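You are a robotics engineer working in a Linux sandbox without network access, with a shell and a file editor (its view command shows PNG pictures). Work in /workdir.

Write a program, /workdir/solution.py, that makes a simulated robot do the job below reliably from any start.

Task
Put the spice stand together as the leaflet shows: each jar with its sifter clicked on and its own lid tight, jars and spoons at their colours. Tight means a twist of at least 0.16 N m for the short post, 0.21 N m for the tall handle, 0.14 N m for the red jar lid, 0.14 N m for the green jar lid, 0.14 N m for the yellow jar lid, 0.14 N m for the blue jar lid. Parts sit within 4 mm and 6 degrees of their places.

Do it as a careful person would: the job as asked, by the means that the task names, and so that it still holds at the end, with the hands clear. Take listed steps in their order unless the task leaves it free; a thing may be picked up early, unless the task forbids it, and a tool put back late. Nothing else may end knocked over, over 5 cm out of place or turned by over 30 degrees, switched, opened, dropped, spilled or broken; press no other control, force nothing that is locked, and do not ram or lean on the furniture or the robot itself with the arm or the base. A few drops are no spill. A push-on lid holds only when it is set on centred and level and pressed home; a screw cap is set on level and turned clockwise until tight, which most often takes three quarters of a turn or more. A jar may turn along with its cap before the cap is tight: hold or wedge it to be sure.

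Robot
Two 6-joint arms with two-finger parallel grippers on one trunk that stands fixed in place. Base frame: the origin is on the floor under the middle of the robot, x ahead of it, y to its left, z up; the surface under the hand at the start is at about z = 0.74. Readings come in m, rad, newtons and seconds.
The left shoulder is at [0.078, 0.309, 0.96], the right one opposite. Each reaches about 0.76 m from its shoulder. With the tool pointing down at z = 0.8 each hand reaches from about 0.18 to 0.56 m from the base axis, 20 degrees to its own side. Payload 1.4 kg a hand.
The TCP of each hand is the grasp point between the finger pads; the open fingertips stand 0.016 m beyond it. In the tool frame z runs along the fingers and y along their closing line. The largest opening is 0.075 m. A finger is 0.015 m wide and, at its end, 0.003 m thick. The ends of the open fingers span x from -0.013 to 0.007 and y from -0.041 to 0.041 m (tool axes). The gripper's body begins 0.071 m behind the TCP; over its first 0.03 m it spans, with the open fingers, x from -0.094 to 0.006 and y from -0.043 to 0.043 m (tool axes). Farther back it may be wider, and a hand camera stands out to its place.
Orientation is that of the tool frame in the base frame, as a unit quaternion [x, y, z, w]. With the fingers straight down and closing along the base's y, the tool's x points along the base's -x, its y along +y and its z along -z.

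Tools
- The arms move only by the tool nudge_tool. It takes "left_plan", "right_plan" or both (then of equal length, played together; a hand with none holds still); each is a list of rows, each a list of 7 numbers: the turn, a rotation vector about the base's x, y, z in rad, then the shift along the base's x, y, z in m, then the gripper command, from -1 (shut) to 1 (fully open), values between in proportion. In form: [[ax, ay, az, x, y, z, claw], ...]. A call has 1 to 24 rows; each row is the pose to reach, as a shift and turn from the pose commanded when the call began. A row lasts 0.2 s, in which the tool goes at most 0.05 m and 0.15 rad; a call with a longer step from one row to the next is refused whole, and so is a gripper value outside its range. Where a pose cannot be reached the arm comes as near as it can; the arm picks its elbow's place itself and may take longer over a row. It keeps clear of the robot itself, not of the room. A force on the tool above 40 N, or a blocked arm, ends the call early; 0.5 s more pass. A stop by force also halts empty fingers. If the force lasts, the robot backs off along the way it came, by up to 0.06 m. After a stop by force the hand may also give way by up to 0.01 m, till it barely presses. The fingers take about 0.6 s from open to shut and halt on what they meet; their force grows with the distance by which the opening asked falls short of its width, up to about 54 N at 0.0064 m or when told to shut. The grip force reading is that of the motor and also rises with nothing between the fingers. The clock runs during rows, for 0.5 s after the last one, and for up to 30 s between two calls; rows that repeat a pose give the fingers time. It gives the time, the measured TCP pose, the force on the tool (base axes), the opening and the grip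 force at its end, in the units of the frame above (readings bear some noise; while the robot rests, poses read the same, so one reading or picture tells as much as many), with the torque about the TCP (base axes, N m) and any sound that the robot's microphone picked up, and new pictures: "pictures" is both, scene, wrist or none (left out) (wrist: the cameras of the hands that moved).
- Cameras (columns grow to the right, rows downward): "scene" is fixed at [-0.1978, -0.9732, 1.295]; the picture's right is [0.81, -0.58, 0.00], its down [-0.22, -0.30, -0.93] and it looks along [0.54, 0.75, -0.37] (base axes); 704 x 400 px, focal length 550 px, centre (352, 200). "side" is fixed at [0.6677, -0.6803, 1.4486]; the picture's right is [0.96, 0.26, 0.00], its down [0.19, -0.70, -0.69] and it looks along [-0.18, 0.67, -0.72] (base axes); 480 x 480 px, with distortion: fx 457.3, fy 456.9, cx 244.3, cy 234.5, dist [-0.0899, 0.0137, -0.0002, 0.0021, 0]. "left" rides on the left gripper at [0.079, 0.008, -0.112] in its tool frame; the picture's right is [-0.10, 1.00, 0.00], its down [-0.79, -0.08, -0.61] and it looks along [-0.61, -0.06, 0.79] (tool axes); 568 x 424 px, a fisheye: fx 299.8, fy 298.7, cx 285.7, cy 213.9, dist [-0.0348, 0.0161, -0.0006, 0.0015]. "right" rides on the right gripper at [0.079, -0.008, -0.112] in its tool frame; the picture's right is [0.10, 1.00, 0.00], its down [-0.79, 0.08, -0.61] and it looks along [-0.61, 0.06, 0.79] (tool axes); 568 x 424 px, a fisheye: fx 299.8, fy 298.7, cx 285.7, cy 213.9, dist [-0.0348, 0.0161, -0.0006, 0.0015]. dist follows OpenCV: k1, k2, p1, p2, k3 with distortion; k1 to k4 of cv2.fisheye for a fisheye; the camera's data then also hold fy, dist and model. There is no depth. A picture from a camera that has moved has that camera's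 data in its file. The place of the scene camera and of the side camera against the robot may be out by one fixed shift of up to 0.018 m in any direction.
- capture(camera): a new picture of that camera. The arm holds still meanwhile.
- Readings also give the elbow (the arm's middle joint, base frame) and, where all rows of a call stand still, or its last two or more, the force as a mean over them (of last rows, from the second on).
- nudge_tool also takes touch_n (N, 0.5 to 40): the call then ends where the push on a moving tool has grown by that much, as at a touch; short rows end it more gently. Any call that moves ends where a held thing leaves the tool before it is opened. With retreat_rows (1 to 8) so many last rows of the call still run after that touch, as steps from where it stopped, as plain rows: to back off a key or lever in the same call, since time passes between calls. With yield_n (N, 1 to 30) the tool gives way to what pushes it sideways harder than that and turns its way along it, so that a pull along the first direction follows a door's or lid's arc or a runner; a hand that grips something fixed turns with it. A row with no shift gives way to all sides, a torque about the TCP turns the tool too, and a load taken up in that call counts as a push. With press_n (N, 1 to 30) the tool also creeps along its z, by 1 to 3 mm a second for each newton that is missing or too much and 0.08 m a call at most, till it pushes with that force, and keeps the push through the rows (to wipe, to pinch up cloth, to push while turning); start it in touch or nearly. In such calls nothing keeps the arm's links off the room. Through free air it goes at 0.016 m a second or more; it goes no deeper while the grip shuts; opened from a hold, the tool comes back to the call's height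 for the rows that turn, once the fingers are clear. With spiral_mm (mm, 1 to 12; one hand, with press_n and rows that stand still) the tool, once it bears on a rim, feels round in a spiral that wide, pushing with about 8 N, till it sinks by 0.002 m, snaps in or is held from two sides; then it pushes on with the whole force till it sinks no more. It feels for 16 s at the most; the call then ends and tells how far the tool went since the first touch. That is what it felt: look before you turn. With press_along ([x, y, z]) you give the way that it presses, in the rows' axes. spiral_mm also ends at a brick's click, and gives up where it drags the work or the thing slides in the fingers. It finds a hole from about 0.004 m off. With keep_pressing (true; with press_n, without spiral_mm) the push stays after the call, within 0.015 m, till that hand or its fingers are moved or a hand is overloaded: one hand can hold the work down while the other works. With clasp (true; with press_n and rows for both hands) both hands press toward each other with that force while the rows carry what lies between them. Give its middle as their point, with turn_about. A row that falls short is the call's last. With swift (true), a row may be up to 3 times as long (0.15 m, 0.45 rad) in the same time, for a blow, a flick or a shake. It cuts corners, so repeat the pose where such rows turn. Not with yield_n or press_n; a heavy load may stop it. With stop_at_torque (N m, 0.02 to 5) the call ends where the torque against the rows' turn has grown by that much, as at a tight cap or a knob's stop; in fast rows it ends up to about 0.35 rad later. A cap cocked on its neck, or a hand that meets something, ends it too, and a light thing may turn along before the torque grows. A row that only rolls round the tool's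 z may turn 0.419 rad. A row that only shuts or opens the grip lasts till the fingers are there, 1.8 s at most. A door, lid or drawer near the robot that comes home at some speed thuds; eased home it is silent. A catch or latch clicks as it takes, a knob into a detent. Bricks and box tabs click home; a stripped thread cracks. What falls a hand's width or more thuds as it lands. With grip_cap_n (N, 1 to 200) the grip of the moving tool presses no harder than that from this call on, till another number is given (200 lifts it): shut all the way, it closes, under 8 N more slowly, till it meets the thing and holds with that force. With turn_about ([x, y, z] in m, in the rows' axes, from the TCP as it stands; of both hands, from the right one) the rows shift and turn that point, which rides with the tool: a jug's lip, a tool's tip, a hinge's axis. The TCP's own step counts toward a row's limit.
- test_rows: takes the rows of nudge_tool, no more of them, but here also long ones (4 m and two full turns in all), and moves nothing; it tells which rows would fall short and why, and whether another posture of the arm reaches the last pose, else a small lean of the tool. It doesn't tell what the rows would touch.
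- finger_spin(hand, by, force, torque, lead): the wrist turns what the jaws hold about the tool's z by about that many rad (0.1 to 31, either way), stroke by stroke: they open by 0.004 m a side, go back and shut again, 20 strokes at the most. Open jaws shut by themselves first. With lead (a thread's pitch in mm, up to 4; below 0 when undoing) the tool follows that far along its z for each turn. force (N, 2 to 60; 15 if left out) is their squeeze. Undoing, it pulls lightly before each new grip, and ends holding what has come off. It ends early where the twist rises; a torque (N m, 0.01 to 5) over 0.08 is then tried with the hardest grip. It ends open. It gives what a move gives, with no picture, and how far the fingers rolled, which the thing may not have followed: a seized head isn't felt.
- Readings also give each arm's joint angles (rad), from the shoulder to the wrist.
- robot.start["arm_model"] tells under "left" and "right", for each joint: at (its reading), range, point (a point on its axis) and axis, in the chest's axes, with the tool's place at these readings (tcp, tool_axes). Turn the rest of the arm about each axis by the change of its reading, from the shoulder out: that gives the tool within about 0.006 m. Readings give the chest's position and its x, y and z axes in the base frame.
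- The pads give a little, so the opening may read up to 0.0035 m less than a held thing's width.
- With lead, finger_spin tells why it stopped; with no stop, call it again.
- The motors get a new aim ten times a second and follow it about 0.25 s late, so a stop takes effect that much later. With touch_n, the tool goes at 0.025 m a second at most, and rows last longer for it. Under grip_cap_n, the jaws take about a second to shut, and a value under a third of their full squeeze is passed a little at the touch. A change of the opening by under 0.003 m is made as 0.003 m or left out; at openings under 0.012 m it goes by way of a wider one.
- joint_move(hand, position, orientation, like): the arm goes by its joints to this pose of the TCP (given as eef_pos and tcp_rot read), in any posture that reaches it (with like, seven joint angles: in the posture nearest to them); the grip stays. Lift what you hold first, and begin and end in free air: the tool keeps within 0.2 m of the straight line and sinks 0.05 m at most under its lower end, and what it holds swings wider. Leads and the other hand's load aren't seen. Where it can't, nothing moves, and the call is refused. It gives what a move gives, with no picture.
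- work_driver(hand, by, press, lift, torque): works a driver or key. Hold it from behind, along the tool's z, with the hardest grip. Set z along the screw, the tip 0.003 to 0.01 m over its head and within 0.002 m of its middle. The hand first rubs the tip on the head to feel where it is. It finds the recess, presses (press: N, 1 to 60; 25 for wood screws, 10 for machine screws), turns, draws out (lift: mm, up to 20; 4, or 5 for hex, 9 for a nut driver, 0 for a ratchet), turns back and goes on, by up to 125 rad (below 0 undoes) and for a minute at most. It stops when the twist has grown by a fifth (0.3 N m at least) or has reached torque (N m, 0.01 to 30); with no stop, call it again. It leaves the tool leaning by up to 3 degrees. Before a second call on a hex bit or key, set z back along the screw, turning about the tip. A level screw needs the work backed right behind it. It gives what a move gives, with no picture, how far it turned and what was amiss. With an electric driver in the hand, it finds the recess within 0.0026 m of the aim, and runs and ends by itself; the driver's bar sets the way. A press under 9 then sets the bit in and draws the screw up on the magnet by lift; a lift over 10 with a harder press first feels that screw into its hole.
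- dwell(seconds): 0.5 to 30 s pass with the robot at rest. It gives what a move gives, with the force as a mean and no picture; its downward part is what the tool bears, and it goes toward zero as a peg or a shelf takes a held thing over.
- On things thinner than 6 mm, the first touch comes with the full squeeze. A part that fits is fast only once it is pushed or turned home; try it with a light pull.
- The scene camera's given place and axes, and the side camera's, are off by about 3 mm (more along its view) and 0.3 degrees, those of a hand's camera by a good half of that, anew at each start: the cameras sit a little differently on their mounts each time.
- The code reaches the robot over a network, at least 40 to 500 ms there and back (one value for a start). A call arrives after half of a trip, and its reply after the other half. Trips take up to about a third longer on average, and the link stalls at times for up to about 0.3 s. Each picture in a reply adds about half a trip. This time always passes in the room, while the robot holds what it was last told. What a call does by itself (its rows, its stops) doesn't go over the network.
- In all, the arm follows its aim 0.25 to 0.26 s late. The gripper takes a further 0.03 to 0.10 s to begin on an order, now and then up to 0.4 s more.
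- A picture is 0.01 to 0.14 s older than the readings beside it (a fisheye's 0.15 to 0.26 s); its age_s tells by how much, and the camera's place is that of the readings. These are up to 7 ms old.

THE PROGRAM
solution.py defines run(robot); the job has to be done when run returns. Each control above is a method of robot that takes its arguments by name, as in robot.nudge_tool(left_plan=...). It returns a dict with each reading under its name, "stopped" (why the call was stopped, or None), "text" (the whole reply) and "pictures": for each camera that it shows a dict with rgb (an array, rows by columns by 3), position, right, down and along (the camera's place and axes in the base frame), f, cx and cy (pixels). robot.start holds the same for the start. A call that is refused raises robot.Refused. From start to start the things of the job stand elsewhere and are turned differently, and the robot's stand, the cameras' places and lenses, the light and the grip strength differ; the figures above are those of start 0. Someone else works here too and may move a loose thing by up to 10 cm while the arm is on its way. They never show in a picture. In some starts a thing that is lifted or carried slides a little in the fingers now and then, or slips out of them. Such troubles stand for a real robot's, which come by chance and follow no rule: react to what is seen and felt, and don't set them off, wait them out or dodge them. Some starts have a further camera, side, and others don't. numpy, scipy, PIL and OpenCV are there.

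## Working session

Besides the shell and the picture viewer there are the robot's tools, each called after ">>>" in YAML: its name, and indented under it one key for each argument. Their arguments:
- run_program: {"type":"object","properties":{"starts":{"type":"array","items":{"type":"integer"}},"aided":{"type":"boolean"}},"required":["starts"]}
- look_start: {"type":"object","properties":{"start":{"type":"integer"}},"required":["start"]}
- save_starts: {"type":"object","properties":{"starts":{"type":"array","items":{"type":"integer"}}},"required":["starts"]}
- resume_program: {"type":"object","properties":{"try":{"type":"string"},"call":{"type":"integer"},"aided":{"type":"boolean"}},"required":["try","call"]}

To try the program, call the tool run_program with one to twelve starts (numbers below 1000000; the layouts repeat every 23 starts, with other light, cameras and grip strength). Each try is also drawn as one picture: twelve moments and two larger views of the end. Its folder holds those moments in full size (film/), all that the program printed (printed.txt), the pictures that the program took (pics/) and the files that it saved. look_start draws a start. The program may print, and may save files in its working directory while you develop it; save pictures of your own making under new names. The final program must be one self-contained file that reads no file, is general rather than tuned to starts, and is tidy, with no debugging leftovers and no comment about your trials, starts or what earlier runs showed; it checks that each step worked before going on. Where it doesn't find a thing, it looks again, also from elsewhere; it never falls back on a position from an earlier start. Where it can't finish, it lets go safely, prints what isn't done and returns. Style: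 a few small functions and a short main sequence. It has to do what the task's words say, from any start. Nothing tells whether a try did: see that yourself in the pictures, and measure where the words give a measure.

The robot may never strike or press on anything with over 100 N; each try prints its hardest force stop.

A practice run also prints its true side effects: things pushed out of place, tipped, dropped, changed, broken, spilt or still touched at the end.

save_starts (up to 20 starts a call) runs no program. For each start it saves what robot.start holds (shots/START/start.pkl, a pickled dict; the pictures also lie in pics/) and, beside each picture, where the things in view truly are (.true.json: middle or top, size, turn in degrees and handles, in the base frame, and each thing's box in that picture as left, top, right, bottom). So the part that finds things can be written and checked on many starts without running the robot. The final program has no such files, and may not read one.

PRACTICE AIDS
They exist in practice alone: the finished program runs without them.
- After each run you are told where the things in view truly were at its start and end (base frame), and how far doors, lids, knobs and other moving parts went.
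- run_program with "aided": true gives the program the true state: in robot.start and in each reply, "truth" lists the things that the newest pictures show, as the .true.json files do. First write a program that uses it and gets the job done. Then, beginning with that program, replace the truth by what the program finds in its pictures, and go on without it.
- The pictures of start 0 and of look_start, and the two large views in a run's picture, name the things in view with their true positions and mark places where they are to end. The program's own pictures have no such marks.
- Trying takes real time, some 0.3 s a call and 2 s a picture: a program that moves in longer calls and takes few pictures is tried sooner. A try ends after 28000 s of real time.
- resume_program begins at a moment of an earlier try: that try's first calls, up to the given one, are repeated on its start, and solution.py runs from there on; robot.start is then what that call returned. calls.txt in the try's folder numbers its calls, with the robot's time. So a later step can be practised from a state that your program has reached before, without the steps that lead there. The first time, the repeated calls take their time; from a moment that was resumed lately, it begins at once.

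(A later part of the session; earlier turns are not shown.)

```bash
cd /workdir && cat src/h_job.py dev/hook.py dev/wrapper.py
```

```text
# ---------------------------------------------------------------- joining the parts

Thread = namedtuple("Thread", "tight pitch grip")
THREADS = {"post": Thread(0.16, 1.25 * MM, 50), "handle": Thread(0.21, 1.25 * MM, 50), "lid": Thread(0.14, 4 * MM, 60)}
SUNFLOWER = polar(np.sqrt(np.arange(16)), 2.4 * np.arange(16))


class Fitter(Cell):
    """Sets parts into their seats, screws them tight and clicks them home."""

    def probe(self, arm, over, spread):
        """Dabs the held part onto its seat at one spot after another, till it goes in."""
        part = arm.load
        fit, foot, drift, jams = FITS[part.kind], part.local[:3, 3], np.zeros(3), 0

        def spot():
            return (inv(part.place) @ part.pose)[:3, 3]

        def bear(spots, shares):
            if arm.push(over(np.array(spots)), np.outer(shares, -fit.push * Z), foot):
                raise Trouble(f"the {part.name} meets something")

        rim = fit.mouth
        for aside in SUNFLOWER * fit.spacing * spread:
            hop = [aside + drift + (rim + rise * MM) * Z for rise in (5, 5, 5, 3.5, 2, 0.5, -1, -2)]
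            bear([spot() * [1, 1, 0] + hop[0] * Z, *hop], [0, 0, 0, 0, 0, 0, 0.2, 0.6, 1])
            drift += 0.3 * (aside - spot()) * [1, 1, 0]
            step = 4 * MM
            while spot()[2] < rim - 1.3 * MM:
                rim, level = spot()[2], spot() * [0.5, 0.5, 0]
                bear(level + np.outer(np.linspace(rim, max(rim - step, fit.rest - 2 * MM), 4), Z), np.ones(4))
                step = min(2 * step, 12 * MM)
            rim = spot()[2]
            jams += rim < fit.mouth - 7 * MM
            if rim < fit.rest + fit.slack or jams > 3:
                break
        return rim < fit.rest + fit.slack

    def enter(self, arm):
        """Lowers the held part into its seat, feeling for it in ever wider circles."""
        part = arm.load
        mouth, rest, slack, *_ = FITS[part.kind]
        tool = self.spin_for(arm, part.place @ shift(rest * Z), mouth - rest + 0.015)

        def over(spot):
            return part.place @ shift(spot) @ self.fitted(arm, tool)

        self.descend(arm, part, lambda: over((mouth + 0.015) * Z))
        for k, spread in enumerate((1, 1.45, 1.9, 1.25)):
            arm.glide(over((mouth + 6 * MM) * Z), 0.3)
            self.check_load(arm)
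            arm.settle(over((mouth + 4 * MM) * Z), part.local[:3, 3], 1.2 * MM)
            entered = self.probe(arm, over, spread)
            self.scene.jostle(part)
            seen = self.check_load(arm)
            arm.relax()
            miss = (inv(part.place) @ part.pose)[:3, 3]
            if entered and seen >= 0.4 - 0.1 * k and norm(miss[:2]) < 4 * MM and miss[2] < (rest + slack + mouth) / 2:
                return
        raise Trouble(f"the {part.name} does not enter its seat")

    def insert(self, arm):
        """Leaves the held part in its seat. One that slips from the fingers right over it may have fallen in."""
        part = arm.load
        mouth, rest, slack, *_ = FITS[part.kind]
        for hand in self.arms:
            hand.snapped = False
        try:
            self.enter(arm)
        except Trouble:
            if arm.gap > arm.width - 5 * MM or norm((inv(part.place) @ part.pose)[:2, 3]) > 0.01:
                raise
        rest *= part.kind != "spoon"
        yaw = about(Z, rotvec(inv(part.place) @ part.pose)[2] * (not part.round))
        self.scene.put(part, part.place @ shift(rest * Z) @ yaw, part.holder, sigma(1.5, 6, 0.6, 2))
        part.seated = True
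        self.let_go(arm, arm.width)
        if not self.sits(arm, part, min(rest + slack + 3 * MM, mouth - 1.5 * MM)):
            part.seated = False
            raise Trouble(f"the {part.name} does not sit in its place")

    def sits(self, arm, part, height):
        """Whether pictures, if need be from several sides, show a part level in its seat and under this height."""
        def good():
            miss = inv(part.seat) @ part.local
            return miss[2, 3] < height and norm(miss[:2, 3]) < 5 * MM and miss[2, 2] > np.cos(6 * DEG)

        seen = self.look(arm, part)
        if seen < 0.5 or not good():
            self.scene.loosen(part, sigma(1.5, 5, 0.8, 2.5))
            seen = max(seen, self.inspect(part, good))
        if seen < 0.42:
            part.seated, part.lost = False, True
        return part.seated and good()

    def wind(self, arm, part, tool, span, reserve):
        """Turns the gripped part clockwise by up to this angle. Gives the angle reached, and whether the part has
        stood up to the torque that makes it tight, with a reserve for the friction in the joints."""
        (tight, pitch, _), press = THREADS[part.kind], PRESSES[part.kind]
        angles = np.arange(0, span + 8 * DEG, 0.5 * DEG)
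        sinks = np.minimum(angles * pitch / (2 * np.pi), max((part.local - part.seat)[2, 3], 0))
        path = part.pose @ shift(np.outer(-sinks, Z)) @ about(Z, -angles) @ tool
        point, end = apply(inv(tool), tool[2, 3] * Z), len(path) - 16

        def reached():
            return norm(rotvec(inv(path) @ arm.pose)).argmin()

        def holds():
            for _ in range(2):
                if arm.push(path[[min(reached() + 5, len(path) - 1)]], -press * Z, point):
                    raise Trouble(f"the {part.name} cannot be turned")
                if arm.moment(part.middle) < 0.6 * tight + 0.05:
                    return False
            return arm.moment(part.middle) > tight + reserve

        firm = holds()
        for _ in range(8):
            if firm or reached() > end - 12:
                break
            stopped = arm.push(path[reached():end + 1:14][:22], -press * Z, point, stop_at_torque=0.13)
            firm = (stopped or arm.moment(part.middle) > tight) and holds()
        part.local = part.local @ shift(-sinks[reached()] * Z)
        return angles[reached()], firm

    def screw(self, part):
        """Turns a part clockwise, stroke by stroke, till it is tight. A lid is pressed down hard meanwhile,
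        so that its jar stays put."""
        arm, tool, width, span, cost = self.planner.stroke(part)
        if cost == np.inf:
            raise Trouble(f"no hand can turn the {part.name}")
        self.reach_for(arm, part, tool, width)
        opening, thread, turned = arm.opening, THREADS[part.kind], 0
        length = FITS[part.kind].rest / thread.pitch * 2 * np.pi
        for _ in range(int((length + 3 * np.pi) / span) + 3):
            arm.settle(part.pose @ tool, within=1.3 * MM)
            arm.jaws(0, thread.grip)
            if abs(arm.gap - width) > 4.5 * MM:
                raise Trouble(f"the {part.name} is not gripped well")
            angle, firm = self.wind(arm, part, tool, span, 0.1 if turned < length + np.pi else 0.06)
            turned += angle
            arm.relax()
            arm.jaws(opening)
            self.scene.jostle(part)
            if firm:
                self.scene.loosen(self.scene.base, sigma(0, 1, 2, 0))
                self.let_go(arm, width)
                if self.sits(arm, part, 3 * MM):
                    return
                break
            back = np.linspace(-angle, 0, int(angle / (7 * DEG)) + 2)
            arm.drive(ik(arm.side, part.pose @ about(Z, back) @ tool)[0], 1)
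            self.look(arm, part)
        raise Trouble(f"the {part.name} does not go down tight")

    def press(self, part):
        """Presses on a sifter with the shut fingertips, harder and harder, till it is heard to snap home."""
        arm, tool, _, _, cost = self.planner.stroke(part, "press", [0])
        if cost == np.inf:
            raise Trouble(f"no hand can press on the {part.name}")
        arm.jaws(0, GRIPS["press"][3])
        self.descend(arm, part, lambda: part.pose @ shift(0.02 * Z) @ tool)
        arm.settle(part.pose @ shift(0.004 * Z) @ tool, 16 * MM * Z, 1.3 * MM)
        for force in (3, 14, 20, 25, 30, 34, 38, 42):
            if arm.push([part.pose @ tool], -force * Z, 16 * MM * Z) or arm.snapped or norm(arm.force) > 34:
                break
        arm.relax()
        arm.glide(shift(0.03 * Z) @ arm.pose)
        arm.jaws(OPEN)
        self.scene.jostle(part)

    def click(self, part):
        """Clicks a sifter home. One that stays silent under two different presses has to be set on anew."""
        for tried in range(3):
            if any(arm.snapped for arm in self.arms):
                self.scene.put(part, part.place, part.holder, sigma(1, 0, 0.3, 1))
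                return
            if tried < 2:
                self.press(part)
                self.planner.whim += 2
        part.seated = False
        raise Trouble(f"the {part.name} does not click")


# ---------------------------------------------------------------- the job

class Job(Fitter):
    """Follows the leaflet part by part, and starts a part anew where something goes wrong."""

    def next_move(self, part):
        """The next move that brings a part nearer to its seat, and whether it ends there."""
        mouth, rest, *_ = FITS[part.kind]
        for yaws in self.planner.facings() if part.kind == "plate" else [[0]]:
            seats = [shift(part.seat[:3, 3]) @ about(Z, yaw) for yaw in yaws]
            goals = [part.holder.pose @ seat @ shift(rest * Z) for seat in seats]
            if move := self.planner.next_move(part, goals, mouth - rest + 0.015):
                for seat, goal in zip(seats, goals):
                    if move.goal is goal:
                        part.seat = seat
                        return move, True
                return move, False
        raise Trouble(f"no hand can bring the {part.name} to its place")

    def fetch(self, part):
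        """Gets a part into a hand that can seat it, clearing the way and changing the grip as needed."""
        for _ in range(8):
            if self.stale or not (part.found and part.holder.found):
                self.search()
            if not (part.found and part.holder.found):
                raise Trouble(f"the {part.name} or its place is not in sight")
            move, last = self.next_move(part)
            if last:
                self.pick(move)
                return move.arm
            self.carry_out(move)
        raise Trouble(f"the {part.name} gets no nearer to its place")

    def berth(self):
        """Slides a base that stands too far off for the work to where the hands reach all round it."""
        for _ in range(8):
            if self.stale or not self.scene.base.found:
                self.search()
            if not self.scene.base.found or remoteness(self.scene.base.middle) < 0.465:
                return
            if not (move := self.planner.berth()):
                raise Trouble("the base cannot be brought nearer")
            self.carry_out(move)

    def make_room(self, parts):
        """Moves those parts that lie too far off, or will lie too near the stand, to where a hand can take them."""
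        base, planner = self.scene.base, self.planner
        for _ in range(10):
            if self.stale:
                self.search()
            hemmed = [part for part in parts if base.found and part.found and part.loose and planner.hemmed(part, part.pose)]
            moves = (planner.clearing(part, [(base.middle, base.radius + 0.03)], 0) for part in hemmed)
            if not (move := next(filter(None, moves), None)):
                return
            self.carry_out(move)

    def mount(self, part):
        if not part.seated:
            self.insert(self.fetch(part))
        if self.stale:
            self.search()
        if part.kind in THREADS:
            self.screw(part)
        elif part.kind == "sifter":
            self.click(part)
        part.done = True

    def free(self, arm):
        """Gets a hand out of touch with everything."""
        arm.reset()
        arm.bias *= 0
        if arm.load and arm.gap < arm.width - 5 * MM:
            arm.load.lost, arm.load, self.stale = True, None, True
        if not arm.load and arm.opening == 0:
            arm.jaws(min(arm.gap + 2 * PLAY, OPEN))
        for _ in range(4):
            if self.planner.gap(arm, arm.joints[None], arm.gap)[0] < 0.012:
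                exits = shift(np.outer([0.02, 0.012, 0], Z)) @ arm.pose @ shift(np.outer([0, -0.012, -0.02], Z))
                q, spare = ik(arm.side, exits)
                arm.glide(exits[(self.planner.gap(arm, q, arm.gap) - (spare < 0)).argmax()], 0.3)

    def put_away(self, arm):
        """Puts the held part back on the table, from where it has to be found afresh."""
        part = arm.load
        spots = self.planner.spots(part, [(self.scene.base.middle, 0.1)], 8)
        spots.insert(0 if arm.origin[2, 3] < TABLE + 0.03 else len(spots), arm.origin)
        for over in (0, 0.008, 0.02, 0.04):
            costs = [self.spins(arm, shift(over * Z) @ spot, 0.03)[1].min() // 3 for spot in spots]
            if min(costs) < 30:
                break
        self.set_down(arm, spots[np.argmin(costs + self.planner.whim * self.planner.random.random(len(costs)))], over)
        part.evidence, self.stale = 0, True

    def recover(self):
        """Frees the hands, finds what has moved, and puts down what is held."""
        for arm in self.arms:
            self.free(arm)
        if self.stale:
            self.search()
        for arm in self.arms:
            if arm.load:
                self.put_away(arm)
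        self.upset = False

    def attempt(self, step, *parts):
        """Tries a step several times, each time in a somewhat different way."""
        self.suspects = set()
        for k in range(7):
            self.planner.whim = 0.5 * k
            try:
                if self.upset:
                    self.recover()
                return step(*parts)
            except (Trouble, self.robot.Refused) as trouble:
                print(trouble)
                self.upset = True
                self.stale |= k % 3 == 2
        return None

    def ease(self, part):
        """How hard it is to take a part as things lie; the easiest goes first."""
        return self.planner.holds(part, part.pose).min() if part.found else np.inf

    def complete(self, step):
        """Does one step of the leaflet. Gives whether all its parts are done."""
        later = sum(self.scene.steps[self.scene.steps.index(step) + 1:], [])
        for _ in range(2):
            self.stale |= any(part.vague for part in self.scene.all)
            self.attempt(self.make_room, later)
            waiting = [part for part in step if not part.done]
            while waiting:
                waiting.sort(key=self.ease)
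                self.attempt(self.mount, waiting.pop(0))
            if all(part.done for part in step):
                return True
        return False

    def park(self):
        for arm in self.arms:
            arm.opening = OPEN
            self.travel(arm, lookout(arm, *PARK))


def run(robot):
    job = Job(robot)
    job.attempt(job.survey)
    job.attempt(job.berth)
    for step in job.scene.steps:
        if not job.complete(step):
            break
    job.attempt(job.park)
    missing = [part.name for step in job.scene.steps for part in step if not part.done]
    print("Not done: " + ", ".join(missing) if missing else "The spice stand is put together.")
"""development only: logging, overlays, checkpoints"""
import os,pickle,time,sys
import sol
from sol import *
cv2.setNumThreads(1)
np.set_printoptions(precision=1,suppress=True,linewidth=200)
class Counted:
    def __init__(s,robot,n=0): s._r=robot; s.Refused=robot.Refused; s.start=robot.start; s.n=n; s.last=robot.start; s.truth=robot.start.get('truth'); s.t=robot.start['time_s']
    def __getattr__(s,name):
        if name.startswith('_'): raise AttributeError(name)
        def call(**kw):
            if time.time()-T0>LIMIT: log('GAVE UP for time'); raise TimeoutError
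            t0=time.time(); r=getattr(s._r,name)(**kw); CLOCK['pic' if r.get('pictures') else 'move']+=time.time()-t0; s.n+=1; s.last=r; s.t=r.get('time_s',s.t)
            if r.get('truth') and r.get('pictures'): s.truth=r['truth']
            extra=[l for l in r['text'].split('\n') if l and not l.startswith(('left_','right_','chest','time_s','left j','right j')) and 'picture' not in l and 'stops so far' not in l and 'camera' not in l]
            if extra or r['stopped']: log('  robot:',r['stopped'] or '',*[l[:200] for l in extra if l not in str(r['stopped'])])
            return r
        return call
LIMIT=3*3600; ROBOT=None; CLOCK={'pic':0,'move':0}; T0=time.time()
import resource
def clock(): return 'real %.0f cpu %.0f pics %.0f moves %.0f MB %.0f'%(time.time()-T0,time.process_time(),CLOCK['pic'],CLOCK['move'],resource.getrusage(0).ru_maxrss/1024)
def log(*a): print(f'[{ROBOT.n} {ROBOT.t:.0f}s]',*a,flush=True)
def overlay(sc,v,sup,zoom=1.5):
    im=cv2.resize(v.rgb[...,::-1],None,fx=zoom,fy=zoom,interpolation=cv2.INTER_CUBIC)
    for p in sup:
        o=Outline(v,p,p.pose,sc.rods(but=p))
        if not len(o): continue
        off,f=o.edges()
        for u,g in zip(o.pixels,f&(abs(off)<1.3)): cv2.circle(im,tuple(((u+.5)*zoom*8-4).astype(int).tolist()),7,(255,255,0) if g else (255,0,255),-1,shift=3)
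        cv2.putText(im,'%.2f'%sup[p],tuple((o.pixels.mean(0)*zoom).astype(int).tolist()),0,.4,(0,0,0),1)
    return im
_absorb=Scene.absorb
def absorb(self,view,first=None):
    before=first.pose if first is not None and first.found else None
    sup=_absorb(self,view,first); os.makedirs('v',exist_ok=True)
    if first is not None or VERBOSE:
        im=overlay(self,view,sup); cv2.putText(im,f'{ROBOT.n} {first.name if first else ""}',(5,20),0,.7,(0,0,255),2)
        cv2.imwrite(f'v/{ROBOT.n:04d}.jpg',im,[1,85])
        if first is not None: log('  look',first.name,'%.2f'%sup.get(first,-1),'moved',(first.pose-before)[:3,3]*1e3,'%.1fdeg'%np.degrees(np.arccos(min(1,first.pose[:3,2]@before[:3,2]))),'low:',*[f'{p.name} {s:.2f}' for p,s in sup.items() if s<.5 and p is not first])
    return sup
VERBOSE=False
Scene.absorb=absorb
def checkpoint(cell,tag):
    rb=cell.robot; cell.robot=None
    keep=[(a.robot,a.reply) for a in cell.arms]
    for a in cell.arms: a.robot=a.reply=None
    pickle.dump((cell,ROBOT.n),open(f'ck_{tag}.pkl','wb'))
    for a,(r,p) in zip(cell.arms,keep): a.robot,a.reply=r,p
    cell.robot=rb
def begin(robot,ck=None):
    global ROBOT
    if ck:
        cell,n=pickle.load(open(f'/workdir/runs/{ck}.pkl','rb')); ROBOT=Counted(robot,n)
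        for a in cell.arms: a.robot=ROBOT; a.read(robot.start)
        cell.__class__=Job; cell.robot=ROBOT; cell.suspects=set(); cell.fresh=set()
        for p in cell.scene.all: p.shape=Shape(p.kind,p.colour); p.__dict__.setdefault('evidence',1)
        return cell
    ROBOT=Counted(robot); return Job(ROBOT)
def truth(name):
    return [t for t in (ROBOT.truth or []) if name in t['name']]
def describe(m):
    g=grips(m.part.kind,m.part.colour); T=m.part.pose@m.tool; ac=lambda c:np.degrees(np.arccos(min(1,c)))
    return '%s %s %s t%.0f p%.0f i%.0f -> %s %s'%(m.arm.hand[0],m.part.name,'PULL' if m.grip is None else 'h%.0f'%(g.points[m.grip][2]*1e3),ac(-m.tool[2,2])*np.sign(m.tool[2,0]),ac(-T[2,2]),np.degrees(np.arcsin(abs(T[2,1]))),'up' if m.goal[2,2]>.7 else 'lying',m.goal[:2,3].round(2).tolist())
def exerted(arm,at,moved=0):
    """force and torque about the point at, from the joints' deflection"""
    w=np.linalg.solve(screws(arm.side,arm.q).T,STIFFNESS*(arm.aim-arm.q-arm.bias-DRAG*moved))
    return w[3:],w[:3]-np.cross(at,w[3:])
def rel(arm,seat):
    D=inv(seat)@arm.load.pose; return 'at %s tilt %.1f'%(D[:3,3]*1e3,np.degrees(np.arccos(min(1,D[2,2]))))
_put_away=Job.put_away
def put_away(self,arm): log('PUT AWAY',arm.load.name); _put_away(self,arm)
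Job.put_away=put_away
_settle=Arm.settle
def settle(self,pose,point=np.zeros(3),*a,**kw):
    n=ROBOT.n; _settle(self,pose,point,*a,**kw); log('  settle',ROBOT.n-n,(apply(self.pose,point)-apply(pose,point))*1e3,'bias',self.bias*1e3,'spare %.2f'%ik(self.side,pose)[1])
Arm.settle=settle
def rims(sc,v,p):
    """median miss (mm, outward) of each rim and flank of a part"""
    o=Outline(v,p,p.pose,sc.rods(but=p),400); off,f=o.edges(5.); J=np.einsum('mi,mij->mj',o.normal,o.slope)[:,3:]; mm=off/norm(J)*1e3
    flank=abs(o.rows[:,5])>.5; key=np.c_[norm(o.rows[:,:2])*1e3,np.where(flank,-1,o.rows[:,2]*1e3),np.where(flank,np.sign(o.normal[:,0]),np.where(abs(J[:,2])>.4*norm(J),np.sign(J[:,2]),0))].round()
    return ' | '.join('r%d z%d %+d: %.1f (%d/%d)'%(*k,np.median(mm[m&f]) if (m&f).any() else 9,(m&f).sum(),m.sum()) for k in np.unique(key,axis=0) for m in [(key==k).all(1)] if m.sum()>2)
def orbit(c,arm,p,views):
    for yaw,pitch,roll,d in views:
        h=np.arctan2(*(p.middle-shoulder(arm.side))[1::-1])+yaw; T=tool_pose(p.middle,h,pitch,roll)@shift(-d*Z)
        if ik(arm.side,T)[1]<.05: log('no',yaw,pitch,roll); continue
        c.travel(arm,T); v=arm.picture(); c.scene.absorb(v,p); print('   ',rims(c.scene,v,p))
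_push=Arm.push
def push(self,poses,force,*a,**kw):
    why=_push(self,poses,force,*a,**kw); T=poses[-1]; pt=self.load.local[:3,3] if self.load else np.zeros(3)
    if self.load: log('  push at',(inv(self.load.place)@self.load.pose)[:3,3]*1e3,'F',self.reply[self.hand+'_force'])
    else: log('  push',np.atleast_2d(force)[-1].round(0),'off',(apply(self.pose,pt)-apply(T,pt))*1e3,'rot',np.degrees(rotvec(self.pose@inv(T))),'F',self.reply[self.hand+'_force'],'Mz %.2f'%self.reply[self.hand+'_moment'][2],'axis %.2f'%self.moment(apply(self.pose,a[0] if a else pt)))
    return why
Arm.push=push
def brief(*names):
    return ' '.join('%s %s z%s yaw %s tilt %s;'%(t['name'],t['centre'][:2],t['foot_top_z'],t['yaw'],t['tilt']) for n in names for t in truth(n))
_find=Scene.find
def find(self,part,views,area):
    e,pose=_find(self,part,views,area); m=apply(pose,part.height/2*Z)
    if part.kind in('post','handle') or part.parent or e<.45: log('  find',part.name,'%.2f'%e,m[:2].round(3).tolist(),'axis %.0f'%np.degrees(np.arctan2(pose[1,2],pose[0,2])) if pose[2,2]<.7 else 'up',len(views))
    return e,pose
Scene.find=find

_next=Job.next_move
def next_move(self,part):
    m,last=_next(self,part); last and log('MOVE',describe(m)); return m,last
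Job.next_move=next_move
_stroke=Planner.stroke
def stroke(self,part,*a):
    s=_stroke(self,part,*a)
    if part.seated: log('STROKE',part.name,s.arm.hand,'span %.0f tilt %.0f cost %.1f'%(np.degrees(s.span),np.degrees(np.arccos(min(1,-s.tool[2,2]))),s.cost))
    return s
Planner.stroke=stroke
_mount=Job.mount
def mount(self,part):
    log('MOUNT',part.name,clock())
    if CHECK: checkpoint(self,'%04d'%ROBOT.n)
    try: _mount(self,part)
    except (Trouble,self.robot.Refused) as e: raise
    log('DONE',part.name)
Job.mount=mount
CHECK=True
sol.print=lambda *a: log('TROUBLE',*a)
_jaws=Arm.jaws
def jaws(self,opening,force=None):
    _jaws(self,opening,force)
    if opening==0: log('  grip %.1f F %.0f'%(self.gap*1e3,self.reply[self.hand+'_grasp_force']))
Arm.jaws=jaws
_search=Cell.search
def search(self):
    log('SEARCH'); _search(self); log('  lost:',[p.name for p in self.scene.all if not p.found])
Cell.search=search
_sits=Fitter.sits
def sits(self,arm,part,height):
    ok=_sits(self,arm,part,height)
    m=inv(part.seat)@part.local; log('CONFIRM',part.name,m[:3,3]*1e3,'tilt %.1f'%np.degrees(np.arccos(min(1,m[2,2]))),'' if ok else 'BAD'); return ok
Fitter.sits=sits
_carry=Cell.carry_out
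def carry_out(self,m): log('CARRY',describe(m)); _carry(self,m)
Cell.carry_out=carry_out
_wander=Way.wander
def wander(self):
    t=time.time(); c=_wander(self); log('  wander',c and len(c),'%.1fs'%(time.time()-t)); return c
Way.wander=wander
def whole(robot,ck=None,steps=7,extra=None):
    """the job, from a checkpoint on; ends at the first part that is given up"""
    job=begin(robot,ck)
    if not ck: job.attempt(job.survey); log('SURVEY',[p.name for p in job.scene.all if not p.found],*['%s %.2f'%(p.kind,p.evidence) for p in job.scene.all],clock()); checkpoint(job,'%04ds'%ROBOT.n)
    if extra: job.attempt(extra,job)
    if steps and not job.scene.post.seated: job.attempt(job.berth)
    for step in job.scene.steps[:steps]:
        if not all(p.done for p in step) and not job.complete(step): log('GAVE UP',*[p.name for p in step if not p.done]); break
    job.attempt(job.park); log('END',clock())
START=int(os.getcwd().split('start')[-1]) if 'start' in os.getcwd() else -1

import builtins,io
_out=[]
def quiet(fn):
    """keeps the log in log.txt, so that the tool's reply stays short"""
    def run(robot):
        f=open('log.txt','w'); old=sys.stdout; sys.stdout=f
        try: fn(robot)
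        except TimeoutError: pass
        finally: sys.stdout=old; f.close(); print(*[l[:110] for l in open('log.txt') if 'TROUBLE' in l or 'GAVE' in l or 'END' in l][-12:],sep='')
    return run
import sys; sys.path.insert(0,'/workdir/dev')
from hook import *
run=quiet(whole)
```

```bash
cd /workdir && sed -n 1,260p src/f_plan.py
```

```text
# ---------------------------------------------------------------- planning

SHELF_FRONT, SHELF_TOP = 0.16, 0.86      # the robot's own stand
SKY = TABLE + JAR_TOP + 0.015            # over this height nothing that lies loose can be met
AROUND = (0, 15, 28, 36, 44, 53, 65, 77, 90, 105, 120, 131, 138, 145)
GRIPS = {   # places along the axis as (height, radius, cost), the tool's tilts, depths of the pads, grip force
    "base": ([(23, 3.9, 0)], (0, 15, 30, 42), (12,), 50),
    "post": ([(6, 13.5, 1.5), (13, 13.5, 0.3), (21, 13.5, 0), (30, 13.5, 0), (53, 3.9, 1.5)], AROUND, (15, 9, 3), 40),
    "handle": ([(7, 11, 1.5), (36, 7.4, 0.2), (46, 7.4, 0), (56, 7.3, 0), (84, 15, 1)], AROUND, (13, 8, 3), 40),
    "plate": ([(16, 9.7, 0)], (0, 12, 24, 36, 46), (11,), 45),
    "jar": ([(45, 23, 1), (64, 23, 0), (86, 18, 0.6)], (0, 12, 24, 35, 45, 55, 66, 78), (11, 6), 30),
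    "sifter": ([(5, 18.5, 0)], (0, 10, 20, 30, 40, 48), (15.5, 13.5, 12), 25),
    "lid": ([(12, 22.9, 0)], (0, 10, 20, 30, 40, 48), (14, 11, 8), 35),
    "spoon": ([(58, 5.25, 0)], (48, 55, 62, 69, 76, 90), (15, 13, 11), 30),
    "press": ([(8.7, 0, 0)], (0, 10, 20, 30, 40), (16, 17, 18, 19), 40)}
SPINS = about(Z, circle(24))
PLAY = 5 * MM        # the least room beside each open finger
Grips = namedtuple("Grips", "tools widths costs points blind")
Move = namedtuple("Move", "arm part grip tool goal")
Stroke = namedtuple("Stroke", "arm tool width span cost")
Fit = namedtuple("Fit", "mouth rest slack push spacing")    # mouth, rest: heights where a part enters and is let go
FITS = {kind: Fit(mouth * MM, rest * MM, slack * MM, push, spacing * MM) for kind, mouth, rest, slack, push, spacing in (
    ("post", 12, 5, 4, 2, 0.55), ("plate", 20, 0, 5, 0.5, 0.8), ("handle", 12, 5, 4, 2, 0.6), ("jar", 48, 0, 6, 1.5, 1.1),
    ("sifter", 6, 1.5, 2, 1.5, 0.55), ("lid", 18.7, 5.5, 7, 1.5, 0.7), ("spoon", 62, 15, 10, 0.3, 0.85))}
PRESSES = {"post": 3, "handle": 3, "sifter": 30, "lid": 25}     # newtons downward while a part is worked


def blindness(part, tool, width):
    """The cost of seeing little of a tall part, above all of its lower half, when it is held so."""
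    eye = apply(tool, EYE)
    points = part.shape.outline(eye)[:, :3]
    points = points[~hidden(points, eye, part.shape.rods) & ~screened(points, eye, tool, width)]
    lower = (points[:, 2] < part.height / 2).sum()
    return 0 if part.height < 0.05 else 3 * max(1 - lower / 20, 0) ** 2 if len(points) > 17 else np.inf


@cache
def grips(kind, colour, use=None):
    """The ways to hold a part: tool poses in its frame, by grip and by spin about the gripped axis."""
    part, (places, tilts, depths, _) = Part(kind, colour), GRIPS[use or kind]
    part.parent = namedtuple("Origin", "pose")(np.eye(4))
    tilts = {*(-t for t in tilts), *(t for t in tilts if kind != "spoon" or t > 65)}    # or the fingers meet its bowl
    rows = []
    for centre in SOCKETS.values() if kind == "plate" else [np.zeros(3)]:
        for height, radius, cost in places:
            for tilt in sorted(tilts):
                for depth in depths:
                    point = centre + height * MM * Z
                    tools = shift(point) @ SPINS @ tool_pose(np.zeros(3), 0, tilt * DEG) @ shift(-depth * MM * Z)
                    balls = hand_balls(0, 2 * radius * MM)
                    gap = (part.distance(apply(tools, balls[:, :3])) - balls[:, 3]).min(1)
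                    costs = np.where(gap > -0.4 * MM, cost + 0.004 * depth ** 2, np.inf)
                    if np.isfinite(costs).any():
                        rows.append((tools, 2 * radius * MM, costs, point, [blindness(part, tools[0], 2 * radius * MM)]))
    return Grips(*map(np.array, zip(*rows)))


def patch(parts):
    """The borders of the piece of table on which these parts lie."""
    points = np.vstack([apply(part.pose, part.shape.skin) for part in parts])[:, :2].astype(np.float32)
    return ConvexHull(cv2.approxPolyDP(cv2.convexHull(points), 0.004, True)[:, 0]).equations


def remoteness(points):
    """How far points lie from the nearer shoulder, seen from above."""
    return np.min([norm((points - shoulder(side))[..., :2]) for side in (1, -1)], 0)


def outside(borders, points):
    return points[..., :2] @ borders[:, :2].T + borders[:, 2]


def own_gap(side, centres, radii):
    """How far balls keep from the robot's shelf, the arm's mount and the other arm where it is parked."""
    shelf = np.maximum(centres[..., 0] - SHELF_FRONT, centres[..., 2] - SHELF_TOP)
    mount = np.maximum(norm((centres - shoulder(side))[..., :2]) - 0.06, centres[..., 2] - 1.0)
    other = norm(centres - [0.22, -0.34 * side, 1.08]) - 0.135
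    return (np.min([shelf, mount, other], 0) - radii).min(-1) - 0.005


def aim_gap(arm, q, opening, press=0):
    """The same for the pose that has to be commanded to get these joint angles and this push downward.
    The robot also stops where a joint stays too far behind its aim."""
    ahead = -press * GIVE * jacobian(arm.side, q, fk(arm.side, q)[..., :3, 3])[..., 2, :] if press else 0 * q
    q = q - arm.error[:6] + ahead
    return np.min([own_gap(arm.side, *arm_balls(arm.side, q, opening)) - 0.004 - 0.0002 * press,
                   margin(q) + 0.02, 0.34 - np.abs(ahead).max(-1)], 0)


class Planner:
    """Finds holds, free spots and ways that keep the arms clear of everything. Only the patch of table
    within the hull is known to be free."""

    def __init__(self, scene):
        self.scene, self.hull, self.taboo = scene, np.array([[0, 0, -1.0]]), []
        self.random, self.whim, self.ghosts = np.random.default_rng(0), 0, []

    def fixed_gap(self, arm, centres, radii):
        """How far balls keep from the table, from what may stand around the patch, and from the robot."""
        height, beyond = centres[..., 2] - self.scene.table.pose[2, 3], outside(self.hull, centres) - 0.025
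        slope = (height[..., None] - 1.7 * beyond) / 2
        around = np.where(self.hull[:, 0] > 0.35, slope, np.maximum(slope, height[..., None] - 0.045)).min(-1)
        room = np.minimum(np.where(beyond.max(-1) > 0, around, 1), height) - radii
        return np.minimum(room.min(-1), own_gap(arm.side, centres, radii))

    @staticmethod
    def part_gaps(parts, centres, radii):
        """How far balls keep from each of the parts, up to 25 mm."""
        gaps = np.full((*centres.shape[:-2], len(parts)), 0.025)
        low, high = centres.min(-2) - 0.07, centres.max(-2) + 0.07
        for k, part in enumerate(parts):
            close = ((low < part.middle + part.reach) & (high > part.middle - part.reach)).all(-1)
            points = centres[close]
            near = norm(points - part.middle) < part.reach + radii + 0.025
            gap = np.full(near.shape, np.inf)
            gap[near] = part.distance(points[near])
            gaps[close, k] = np.minimum((gap - radii).min(-1), 0.025)
        return gaps

    @staticmethod
    def balls(arm, q, opening):
        """Centres and radii of the arm and its load."""
        centres, radii = arm_balls(arm.side, q, opening)
        if not arm.load:
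            return centres, radii
        skin = apply(fk(arm.side, q) @ arm.load.local, arm.load.shape.skin)
        return np.concatenate([centres, skin], -2), np.r_[radii, np.zeros(skin.shape[-2])]

    def gap(self, arm, q, opening):
        """How far the arm and its load keep from everything."""
        centres, radii = self.balls(arm, q, opening)
        gaps = self.part_gaps([part for part in self.scene.known if part is not arm.load], centres, radii)
        return np.min([self.fixed_gap(arm, centres, radii), aim_gap(arm, q, opening), gaps.min(-1, initial=1)], 0)

    def depth(self, arm, q):
        """How far the arm or its load reaches down under the SKY."""
        centres, radii = self.balls(arm, q, OPEN)
        return np.maximum(SKY - (centres[..., 2] - radii).min(-1), 0)

    def shortfall(self, arm, tools, widths):
        """How far back from these tool poses the hand has to stay for its open fingers to clear the table."""
        tips = hand_balls(arm.side, widths + 2 * PLAY)[..., np.r_[0:3, len(FINGER):len(FINGER) + 3], :]
        low = (apply(tools, tips[..., :3])[..., 2] - tips[..., 3]).min(-1) - self.scene.table.pose[2, 3]
        return np.maximum(1 * MM - low, 0) / np.maximum(-tools[..., 2, 2], 0.2)

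    def rate(self, arm, part, tools, widths, rise, clearing=5, press=0, leeway=0):
        """The cost of having the hand on a part at these tool poses; each loose part in the way adds to it."""
        ways = np.stack([tools, tools @ shift(-0.025 * Z), tools @ shift(-0.06 * Z), shift(rise * Z) @ tools], 1)
        q, spare = ik(arm.side, ways)
        others = [other for other in self.scene.known if other is not part] + self.ghosts
        costs = np.full(len(tools), np.inf)
        ok = np.flatnonzero(spare.min(1) > 0.07 - 13 * leeway)
        ok = ok[self.fixed_gap(arm, *arm_balls(arm.side, q[ok, 0], widths[ok])) > -0.3 * MM - leeway]
        for way, force in ((0, 0), (2, 0), (0, press))[:3 if press else 2]:
            ok = ok[aim_gap(arm, q[ok, way], widths[ok] + 2 * PLAY * (not force), force) > -leeway]
        centres, radii = arm_balls(arm.side, q[ok], widths[ok, None] + 2 * PLAY)
        body = slice(2 * len(FINGER), None)
        fixed = self.fixed_gap(arm, centres[..., body, :], radii[body]).min(1)
        gaps = self.part_gaps(others, centres, radii).min(1)
        blocked = (gaps < 0.5 * MM - leeway) & np.array([other.loose for other in others], bool)
        least = np.minimum(fixed, np.where(blocked, 1, gaps).min(1, initial=1))
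        costs[ok] = (np.where(least > 0.5 * MM - leeway, 0, np.inf) + np.maximum(1 - least / 0.008, 0) ** 2
                     + np.where(blocked, clearing, 0).sum(1) + 6 * np.maximum(0.3 - spare[ok].min(1), 0)
                     + 0.8 * (1 + tools[ok, 2, 2]) + 3 * tools[ok, 2, 1] ** 2
                     + (self.shortfall(arm, tools[ok], widths[ok]) / (3 * MM)) ** 2)
        return costs

    def holds(self, part, pose, rise=0.03, clearing=5, use=None, press=0):
        """The cost of each arm, grip and spin on a part at this pose."""
        ways = grips(part.kind, part.colour, use)
        own = ways.costs
        if part.spins(pose) and part.parent is not part.holder:
            own = np.broadcast_to(own.min(1, keepdims=True), own.shape)
        costs = np.full((2, *own.shape), np.inf)
        grip, spin = np.nonzero(np.isfinite(own))
        for k, arm in enumerate(self.scene.arms):
            tools = pose @ ways.tools[grip, spin]
            costs[k, grip, spin] = self.rate(arm, part, tools, ways.widths[grip], rise, clearing, press)
        others = [other for other in self.scene.known if other is not part]
        skin = apply(pose, part.shape.skin)
        crowding = 1 - self.part_gaps(others, skin[None], np.zeros(len(skin))).min(initial=0.025) / 0.025
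        return costs + own / 2 + crowding + self.whim * self.random.random((2, len(own), 1))

    def stroke(self, part, use=None, spans=range(2, 16)):
        """The hold that best works a seated part, and the clockwise angle by which it can turn it at a time."""
        ways = grips(part.kind, part.colour, use)
        costs = self.holds(part, part.pose, 0.005, np.inf, use, PRESSES[part.kind]) + 8 * (1 + ways.tools[..., 2, 2])
        costs[:, ways.widths < ways.widths.max()] = np.inf
        worst = np.maximum.accumulate([np.roll(costs, step, 2) for step in range(16)])
        total = np.array([worst[span] + 20 / max(span, 1) for span in spans])
        span, arm, grip, spin = np.unravel_index(total.argmin(), total.shape)
        return Stroke(self.scene.arms[arm], ways.tools[grip, spin], ways.widths[grip], spans[span] * 15 * DEG, total.min())

    def facings(self):
        """The turns of the plate on its post that best let the hands work at all lids and sockets,
        even if it ends up turned a little more or less."""
        model = Planner(Scene(self.scene.arms))
        scene, model.hull, yaws, costs = model.scene, self.hull, circle(24)[:6], []
        scene.put(scene.base, self.scene.post.pose @ inv(scene.post.seat), self.scene.table, np.zeros(6))
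        for yaw in yaws:
            scene.plate.seat = shift(POST_TOP * Z) @ about(Z, yaw)
            for part in sum(scene.steps[:-1], []):
                scene.put(part, part.place, part.holder, np.zeros(6))
            works = [model.stroke(lid).cost for lid in scene.lids]
            works += [2 * model.holds(s, s.place @ shift(FITS["spoon"].rest * Z), 0.06, np.inf).min() for s in scene.spoons]
            costs.append(np.minimum(works, 50).sum())
        return yaws[np.argsort(costs + 0.25 * (np.roll(costs, 1) + np.roll(costs, -1))), None] + circle(4)

    def hemmed(self, part, pose):
        """Whether no hand could take a part from here once the stand is built."""
        stand = Part("stand")
        stand.parent, self.ghosts = self.scene.base, [stand]
        cost = self.holds(part, pose).min()
        self.ghosts = []
        return cost == np.inf

    def room(self, part, avoid):
        """How far each point of the GRID keeps from the other parts, the circles to avoid and the patch's borders."""
        free = (outside(self.hull, GRID).max(-1) < 0.02).astype(np.uint8)
        for other in self.scene.known:
            if other is not part:
                cv2.fillConvexPoly(free, cv2.convexHull(cells(apply(other.pose, other.shape.skin))), 0)
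        for centre, radius in [*avoid, *self.taboo]:
            cv2.circle(free, cells(centre).tolist(), int(radius / CELL), 0, -1)
        return CELL * cv2.distanceTransform(free, cv2.DIST_L2, 5)

    def spots(self, part, avoid, count=5, turns=6):
        """Poses in which a part could wait on the table: the roomiest few for each way to stand or lie."""
        room, poses = np.minimum(self.room(part, avoid) - part.radius, 0.06), []
        awkward = 0.4 * np.maximum(np.abs(remoteness(GRID) - 0.4) - 0.06, 0)
        rests = [part.rest(False)] * (part.kind != "spoon")
        if part.long or part.lying:
            rests += [about(Z, yaw) @ part.rest(True) for yaw in circle(turns) + 0.2 + self.whim]
        for rest in rests:
            axis = apply(rest, np.outer(np.linspace(0, part.height, 5), Z))[:, :2]
            least = np.min([np.roll(room, steps, (0, 1)) for steps in np.rint(-axis / CELL).astype(int)], 0)
            merit = np.where(least > 0.01, least - awkward, -1)
            for _ in range(count):
                if merit.max() > -1:
                    point = GRID.reshape(-1, 3)[merit.argmax()]
                    merit[norm(GRID - point) < 0.06] = -1
                    poses.append(self.scene.table.spot(point) @ rest)
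        return poses

    def route(self, part, goals, rise, avoid):
        """The cheapest chain of picks and set-downs that brings a part to one of the goals."""
        def node(pose, rise=0.03):
            costs = self.holds(part, pose, rise)
            puts = costs + ways.blind if pose[2, 2] > 0.7 else costs
            return pose, costs, puts.min(2, keepdims=True) if part.spins(pose) else puts

        def cost(chain):
            return sum(3 + (a[1] + b[2]).min() for a, b in zip(chain, chain[1:]))

        def cheapest(chains):
            return min(chains, key=cost)

        ways, moves = grips(part.kind, part.colour), []
```

```bash
cd /workdir && sed -n 261,470p src/f_plan.py
```

```text
        rolls = np.arange(3 if part.round and part.lying else 1) * 5 * DEG
        first = min(map(node, part.pose @ about(Z, rolls)), key=lambda start: start[1].min())
        ends = [node(goal, rise) for goal in goals]
        chain = cheapest([[first, end] for end in ends])
        for excess, count, turns in ((6.5, 5, 6), (20, 12, 12)):
            if cost(chain) > excess + first[1].min() + min(end[2].min() for end in ends):
                stops = [stop for stop in map(node, self.spots(part, avoid, count, turns)) if stop[1].min() < np.inf]
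                tails = [cheapest([[stop, end] for end in ends]) for stop in stops]
                tails += [cheapest([[stop, *tail] for tail in tails]) for stop in stops]
                chain = cheapest([chain] + [[first, *tail] for tail in tails])
        if not np.isfinite(cost(chain)):
            return []
        for a, b in zip(chain, chain[1:]):
            arm, grip, spin = np.unravel_index((a[1] + b[2]).argmin(), a[1].shape)
            last = b[1][arm, grip].argmin() if part.spins(b[0]) else spin
            tools = np.stack([a[0] @ ways.tools[grip, spin], b[0] @ ways.tools[grip, last]])
            moves.append((Move(self.scene.arms[arm], part, grip, inv(part.pose) @ tools[0], b[0]), tools))
        return moves

    def clearing(self, blocker, avoid, depth):
        """The next move that takes a part out of the way."""
        spots = self.spots(blocker, avoid, 4 if blocker.lying else 6) if depth < 2 else []
        spots = [spot for spot in spots if not self.hemmed(blocker, spot)] or spots
        return self.next_move(blocker, spots, 0.03, avoid, depth + 1) if spots else None

    def unblock(self, moves, rise, avoid, depth):
        """The first of these moves, or, where a part is in their way, the move that clears it."""
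        base, blockers = self.scene.base, []
        avoid = [*avoid, (base.middle, base.radius + 0.022)]
        for move, tools in moves:
            arm, part = move.arm, move.part
            others = [other for other in self.scene.known if other is not part and other.loose]
            width = 0 if move.grip is None else grips(part.kind, part.colour).widths[move.grip] + 2 * PLAY
            q = ik(arm.side, np.vstack([tools, shift(rise * Z) @ tools, *(tools @ shift(-s * Z) for s in (0.025, 0.06))]))[0]
            gaps = self.part_gaps(others, *arm_balls(arm.side, q, width)).min(0)
            blockers += [other for other, gap in zip(others, gaps) if gap < 0.5 * MM]
            centres, radii = arm_balls(arm.side, q, OPEN)
            avoid += [(c, r) for row in centres for c, r in zip(row, radii) if c[2] - r < SKY]
            avoid.append((apply(move.goal, part.height / 2 * Z), part.reach))
        return self.clearing(blockers[0], avoid, depth) if blockers else moves[0][0]

    def next_move(self, part, goals, rise, avoid=(), depth=0):
        """The first move on a part's way to one of the goals: its own, or that of a part in the way."""
        base = self.scene.base
        if moves := self.route(part, goals, rise, [*avoid, (base.middle, base.radius + 0.022)]):
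            return self.unblock(moves, rise, avoid, depth)
        return self.pull(part) if remoteness(part.middle) > 0.55 and part.kind not in ("jar", "plate") else None

    def berth(self):
        """The next move that brings the base within easy reach: its own, or that of a part in its way."""
        base, others = self.scene.base, [part for part in self.scene.known if part is not self.scene.base]
        points = GRID[::3, ::3].reshape(-1, 3)
        points = points[(remoteness(points) < 0.44) & (points[:, 0] > 0.375) & (outside(self.hull, points).max(-1) < -0.06)]
        steps = (points - base.middle) * [1, 1, 0]
        lanes = base.middle + np.linspace(0, 1, 6)[:, None] * steps[:, None]
        gaps = np.array([norm((lanes[:, :, None] - apply(part.pose, part.shape.skin))[..., :2]).min(-1) for part in others])
        blocked = gaps.min(-1) < np.minimum(gaps[..., 0] - 0.004, base.radius + 0.022)
        costs = 25 * norm(steps) + [{"plate": 99, "jar": 1.5}.get(part.kind, 1) for part in others] @ blocked
        best = (costs + self.whim * self.random.random(len(costs))).argmin()
        avoid = [(point, base.radius + 0.025) for point in lanes[best]]
        if blocked[:, best].any():
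            moves = (self.clearing(others[k], avoid, 0) for k in np.flatnonzero(blocked[:, best]))
            return next(filter(None, moves), None)
        goal, ways = shift(steps[best]) @ base.pose, grips("base", None)
        costs = self.holds(base, base.pose, 0.005) + self.holds(base, goal, 0.005)
        k, grip, spin = np.unravel_index(costs.argmin(), costs.shape)
        move = Move(self.scene.arms[k], base, grip, ways.tools[grip, spin], goal)
        return self.unblock([(move, np.stack([base.pose, goal]) @ move.tool)], 0.005, avoid, 0)

    def pull(self, part):
        """A move that draws a far part nearer, with the shut fingertips bearing on its top."""
        yaw, pitch, roll = (a.ravel() * DEG for a in np.meshgrid(
            [-15, 0, 15], [35, 45, 55, 62, 67, 72], [-105, -90, -60, 0, 60, 90, 105]))
        height, radius, _ = np.array(min(GRIPS[part.kind][0], key=lambda place: place[2])) * MM
        top = apply(part.pose, height * Z) + radius * Z if part.lying else apply(part.pose, part.height * Z)
        best, least = None, np.inf
        for arm in self.scene.arms:
            back = unit((shoulder(arm.side) - part.middle) * [1, 1, 0])
            spot = top + 0.003 * Z
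            tools = tool_pose(spot, np.arctan2(-back[1], -back[0]) + yaw, pitch, roll) @ shift(-14.5 * MM * Z)
            ways = np.stack([tools, shift(0.015 * Z) @ tools, shift(0.05 * back) @ tools], 1)
            q, spare = ik(arm.side, ways)
            centres, radii = arm_balls(arm.side, q, 0)
            others = [other for other in self.scene.known if other is not part]
            blocked = self.part_gaps(others, centres, radii).min(1) < 0.003
            costs = (blocked @ [5 if other.loose else 99 for other in others]
                     + 10 * np.maximum(0.2 - spare.min(1), 0) + pitch + np.abs(yaw) + self.whim * self.random.random(len(yaw)))
            costs[(spare.min(1) < 0.02) | (self.fixed_gap(arm, centres, radii).min(1) < 0.002)] = np.inf
            if costs.min() < min(least, 99):
                k, least = costs.argmin(), costs.min()
                best = Move(arm, part, None, inv(part.pose) @ tools[k], shift(0.05 * back) @ part.pose), ways[k]
        return best and self.unblock([best], 0.015, [], 0)

    def vantages(self, part, count, arms=None):
        """Arms and tool poses that show a part closely, each from another side."""
        yaw, pitch, roll, back = (a.ravel() for a in np.meshgrid(
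            [-0.6, 0, 0.6], [0, 0.35, 0.7, 1.0], [-1.6, -0.8, 0, 0.8, 1.6], [0.09, 0.12, 0.15, 0.19, 0.23]))
        options = []
        for arm in arms or [arm for arm in self.scene.arms if not arm.load]:
            heading = np.arctan2(*(part.middle - shoulder(arm.side))[1::-1])
            tools = tool_pose(part.middle, heading + yaw, pitch, roll) @ shift(np.outer(-back, Z))
            q, spare = ik(arm.side, tools)
            q = q[spare > 0.12]
            for tool in fk(arm.side, q[(self.gap(arm, q, OPEN) > 0.02) & (self.depth(arm, q) == 0)]):
                eye = apply(tool, EYE)
                covered = hidden(apply(part.pose, part.shape.skin), eye, self.scene.rods(but=part)).mean()
                options.append([norm(eye - part.middle) / 0.08 + 6 * covered, unit(eye - part.middle), arm, tool])
        chosen = []
        while options and len(chosen) < count:
            _, sight, *place = min(options, key=lambda option: option[0])
            chosen.append(place)
            for option in options:
                option[0] += 4 * max(option[1] @ sight, 0) ** 2
        return chosen

    def descent(self, arm, tool):
        """Heights over a pose from which to look on the way down: first from the SKY, then from the pose."""
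        rises = np.arange(0.02, self.depth(arm, ik(arm.side, tool)[0]) + 0.015, 0.01)
        q, spare = ik(arm.side, shift(np.outer(rises, Z)) @ tool)
        clear = self.gap(arm, q, arm.gap if arm.load else arm.opening) > 0.008
        return [*rises[(spare > 0.07) & clear][-1:], 0]


class Way:
    """A way for an arm to the joint angles in end that leads over or round everything, and keeps a jar upright."""

    def __init__(self, planner, arm, end):
        self.planner, self.arm, self.ends = planner, arm, np.array([arm.joints, end])
        self.opening = arm.gap if arm.load else arm.opening
        self.jar = arm.load and arm.load.kind == "jar" and not arm.load.lying
        self.tools, self.rooms = fk(arm.side, self.ends), planner.gap(arm, self.ends, self.opening)
        self.limits = LIMITS.T + [[0.06, 0.06, 0.36, 0.06, 0.06, 0.06], [-0.06] * 6]
        self.clearance = 0.018

    def solve(self, tools):
        return np.clip(ik(self.arm.side, tools)[0], *self.limits)

    def tilts(self, tools):
        """The turns that would set the held jar upright."""
        axes = (tools @ self.arm.load.local)[..., :3, 2]
        return unit(np.cross(axes, Z)) * np.arccos(np.minimum(axes[..., 2:], 1))

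    def level(self, q):
        """The nearest joint angles that tilt the jar no more than it is tilted at the ends."""
        if not self.jar:
            return q
        tools = fk(self.arm.side, q)
        tilts = self.tilts(tools)
        excess = unit(tilts) * np.maximum(norm(tilts) - norm(self.tilts(self.tools)).max(), 0)[..., None]
        return self.solve(frame(turn(excess) @ tools[..., :3, :3], tools[..., :3, 3]))

    def leg(self, a, b):
        rows = int(stride(*fk(self.arm.side, np.array([a, b]))) / (0.55 if self.arm.load else 0.72) + 1)
        return np.vstack([a, self.level(np.linspace(a, b, 2 * rows + 1)[1:-1]), b])

    def free(self, *corners):
        """Whether the arm keeps its distance along these corners; near an end it keeps what it has there."""
        path = np.vstack([self.leg(a, b) for a, b in zip(corners, corners[1:])])
        tools = fk(self.arm.side, path)
        if self.jar and (norm(self.tilts(tools)).max() > norm(self.tilts(self.tools)).max() + 15 * DEG
                         or stride(tools[:-1], tools[1:]).max() > 1):
            return False
        gone = np.array([stride(end, tools) for end in self.tools])
        needed = np.minimum(self.clearance, (self.rooms[:, None] + self.clearance / 3 * gone).min(0) - 0.002)
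        return (self.planner.gap(self.arm, path, self.opening) >= needed).all()

    def hop(self):
        """The lowest free way that goes up, across and down, if need be by the arm's own side."""
        A, B = self.tools
        across = stride(shift((B - A)[2, 3] * Z) @ A, B) > 1
        ups, downs = np.array([0, 0.03, 0.06, 0.1, 0.15]) + across * self.planner.depth(self.arm, self.ends)[:, None]
        aside = tool_pose([0.33, 0.2 * self.arm.side, 1.04], -0.35 * self.arm.side, 0.3)
        for via in ([], [aside]):
            for up, down in sorted(((a, b) for a in ups for b in downs), key=sum):
                tools = [shift(up * Z) @ A] * int(up > 0) + via + [shift(down * Z) @ B] * int(down > 0)
                if self.free(*(corners := [self.ends[0], *map(self.solve, tools), self.ends[1]])):
                    return corners
        return None

    def wander(self):
        """Grows a tree of free legs from each end, till the two can be joined."""
        random, trees = self.planner.random, [[[q]] for q in self.ends]
        bounds = np.clip([self.ends.min(0) - 0.6, self.ends.max(0) + 0.6], *self.limits)
        for k in range(800):
            aim, own = random.uniform(*bounds), k % 2
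            branch = min(trees[own], key=lambda b: norm(b[-1] - aim))
            branch = [*branch, self.level(branch[-1] + random.uniform(0.08, 0.6) * unit(aim - branch[-1]))]
            if self.free(*branch[-2:]):
                trees[own].append(branch)
                mate = min(trees[1 - own], key=lambda b: norm(b[-1] - branch[-1]))
                if self.free(branch[-1], mate[-1]):
                    return self.shorten(mate + branch[::-1] if own else branch + mate[::-1])
        return None

    def shorten(self, corners):
        k = next((k for k in range(len(corners) - 1, 1, -1) if self.free(corners[0], corners[k])), 1)
        return corners[:1] + self.shorten(corners[k:]) if len(corners) > 1 else corners

    def path(self):
        for self.clearance, search in ((0.018, self.hop), (0.012, self.hop), (0.015, self.wander), (0.006, self.wander)):
            if corners := search():
                return np.vstack([self.leg(a, b)[::2] for a, b in zip(corners, corners[1:])])[1:]
        raise Trouble(f"no free way for the {self.arm.hand} arm")
```

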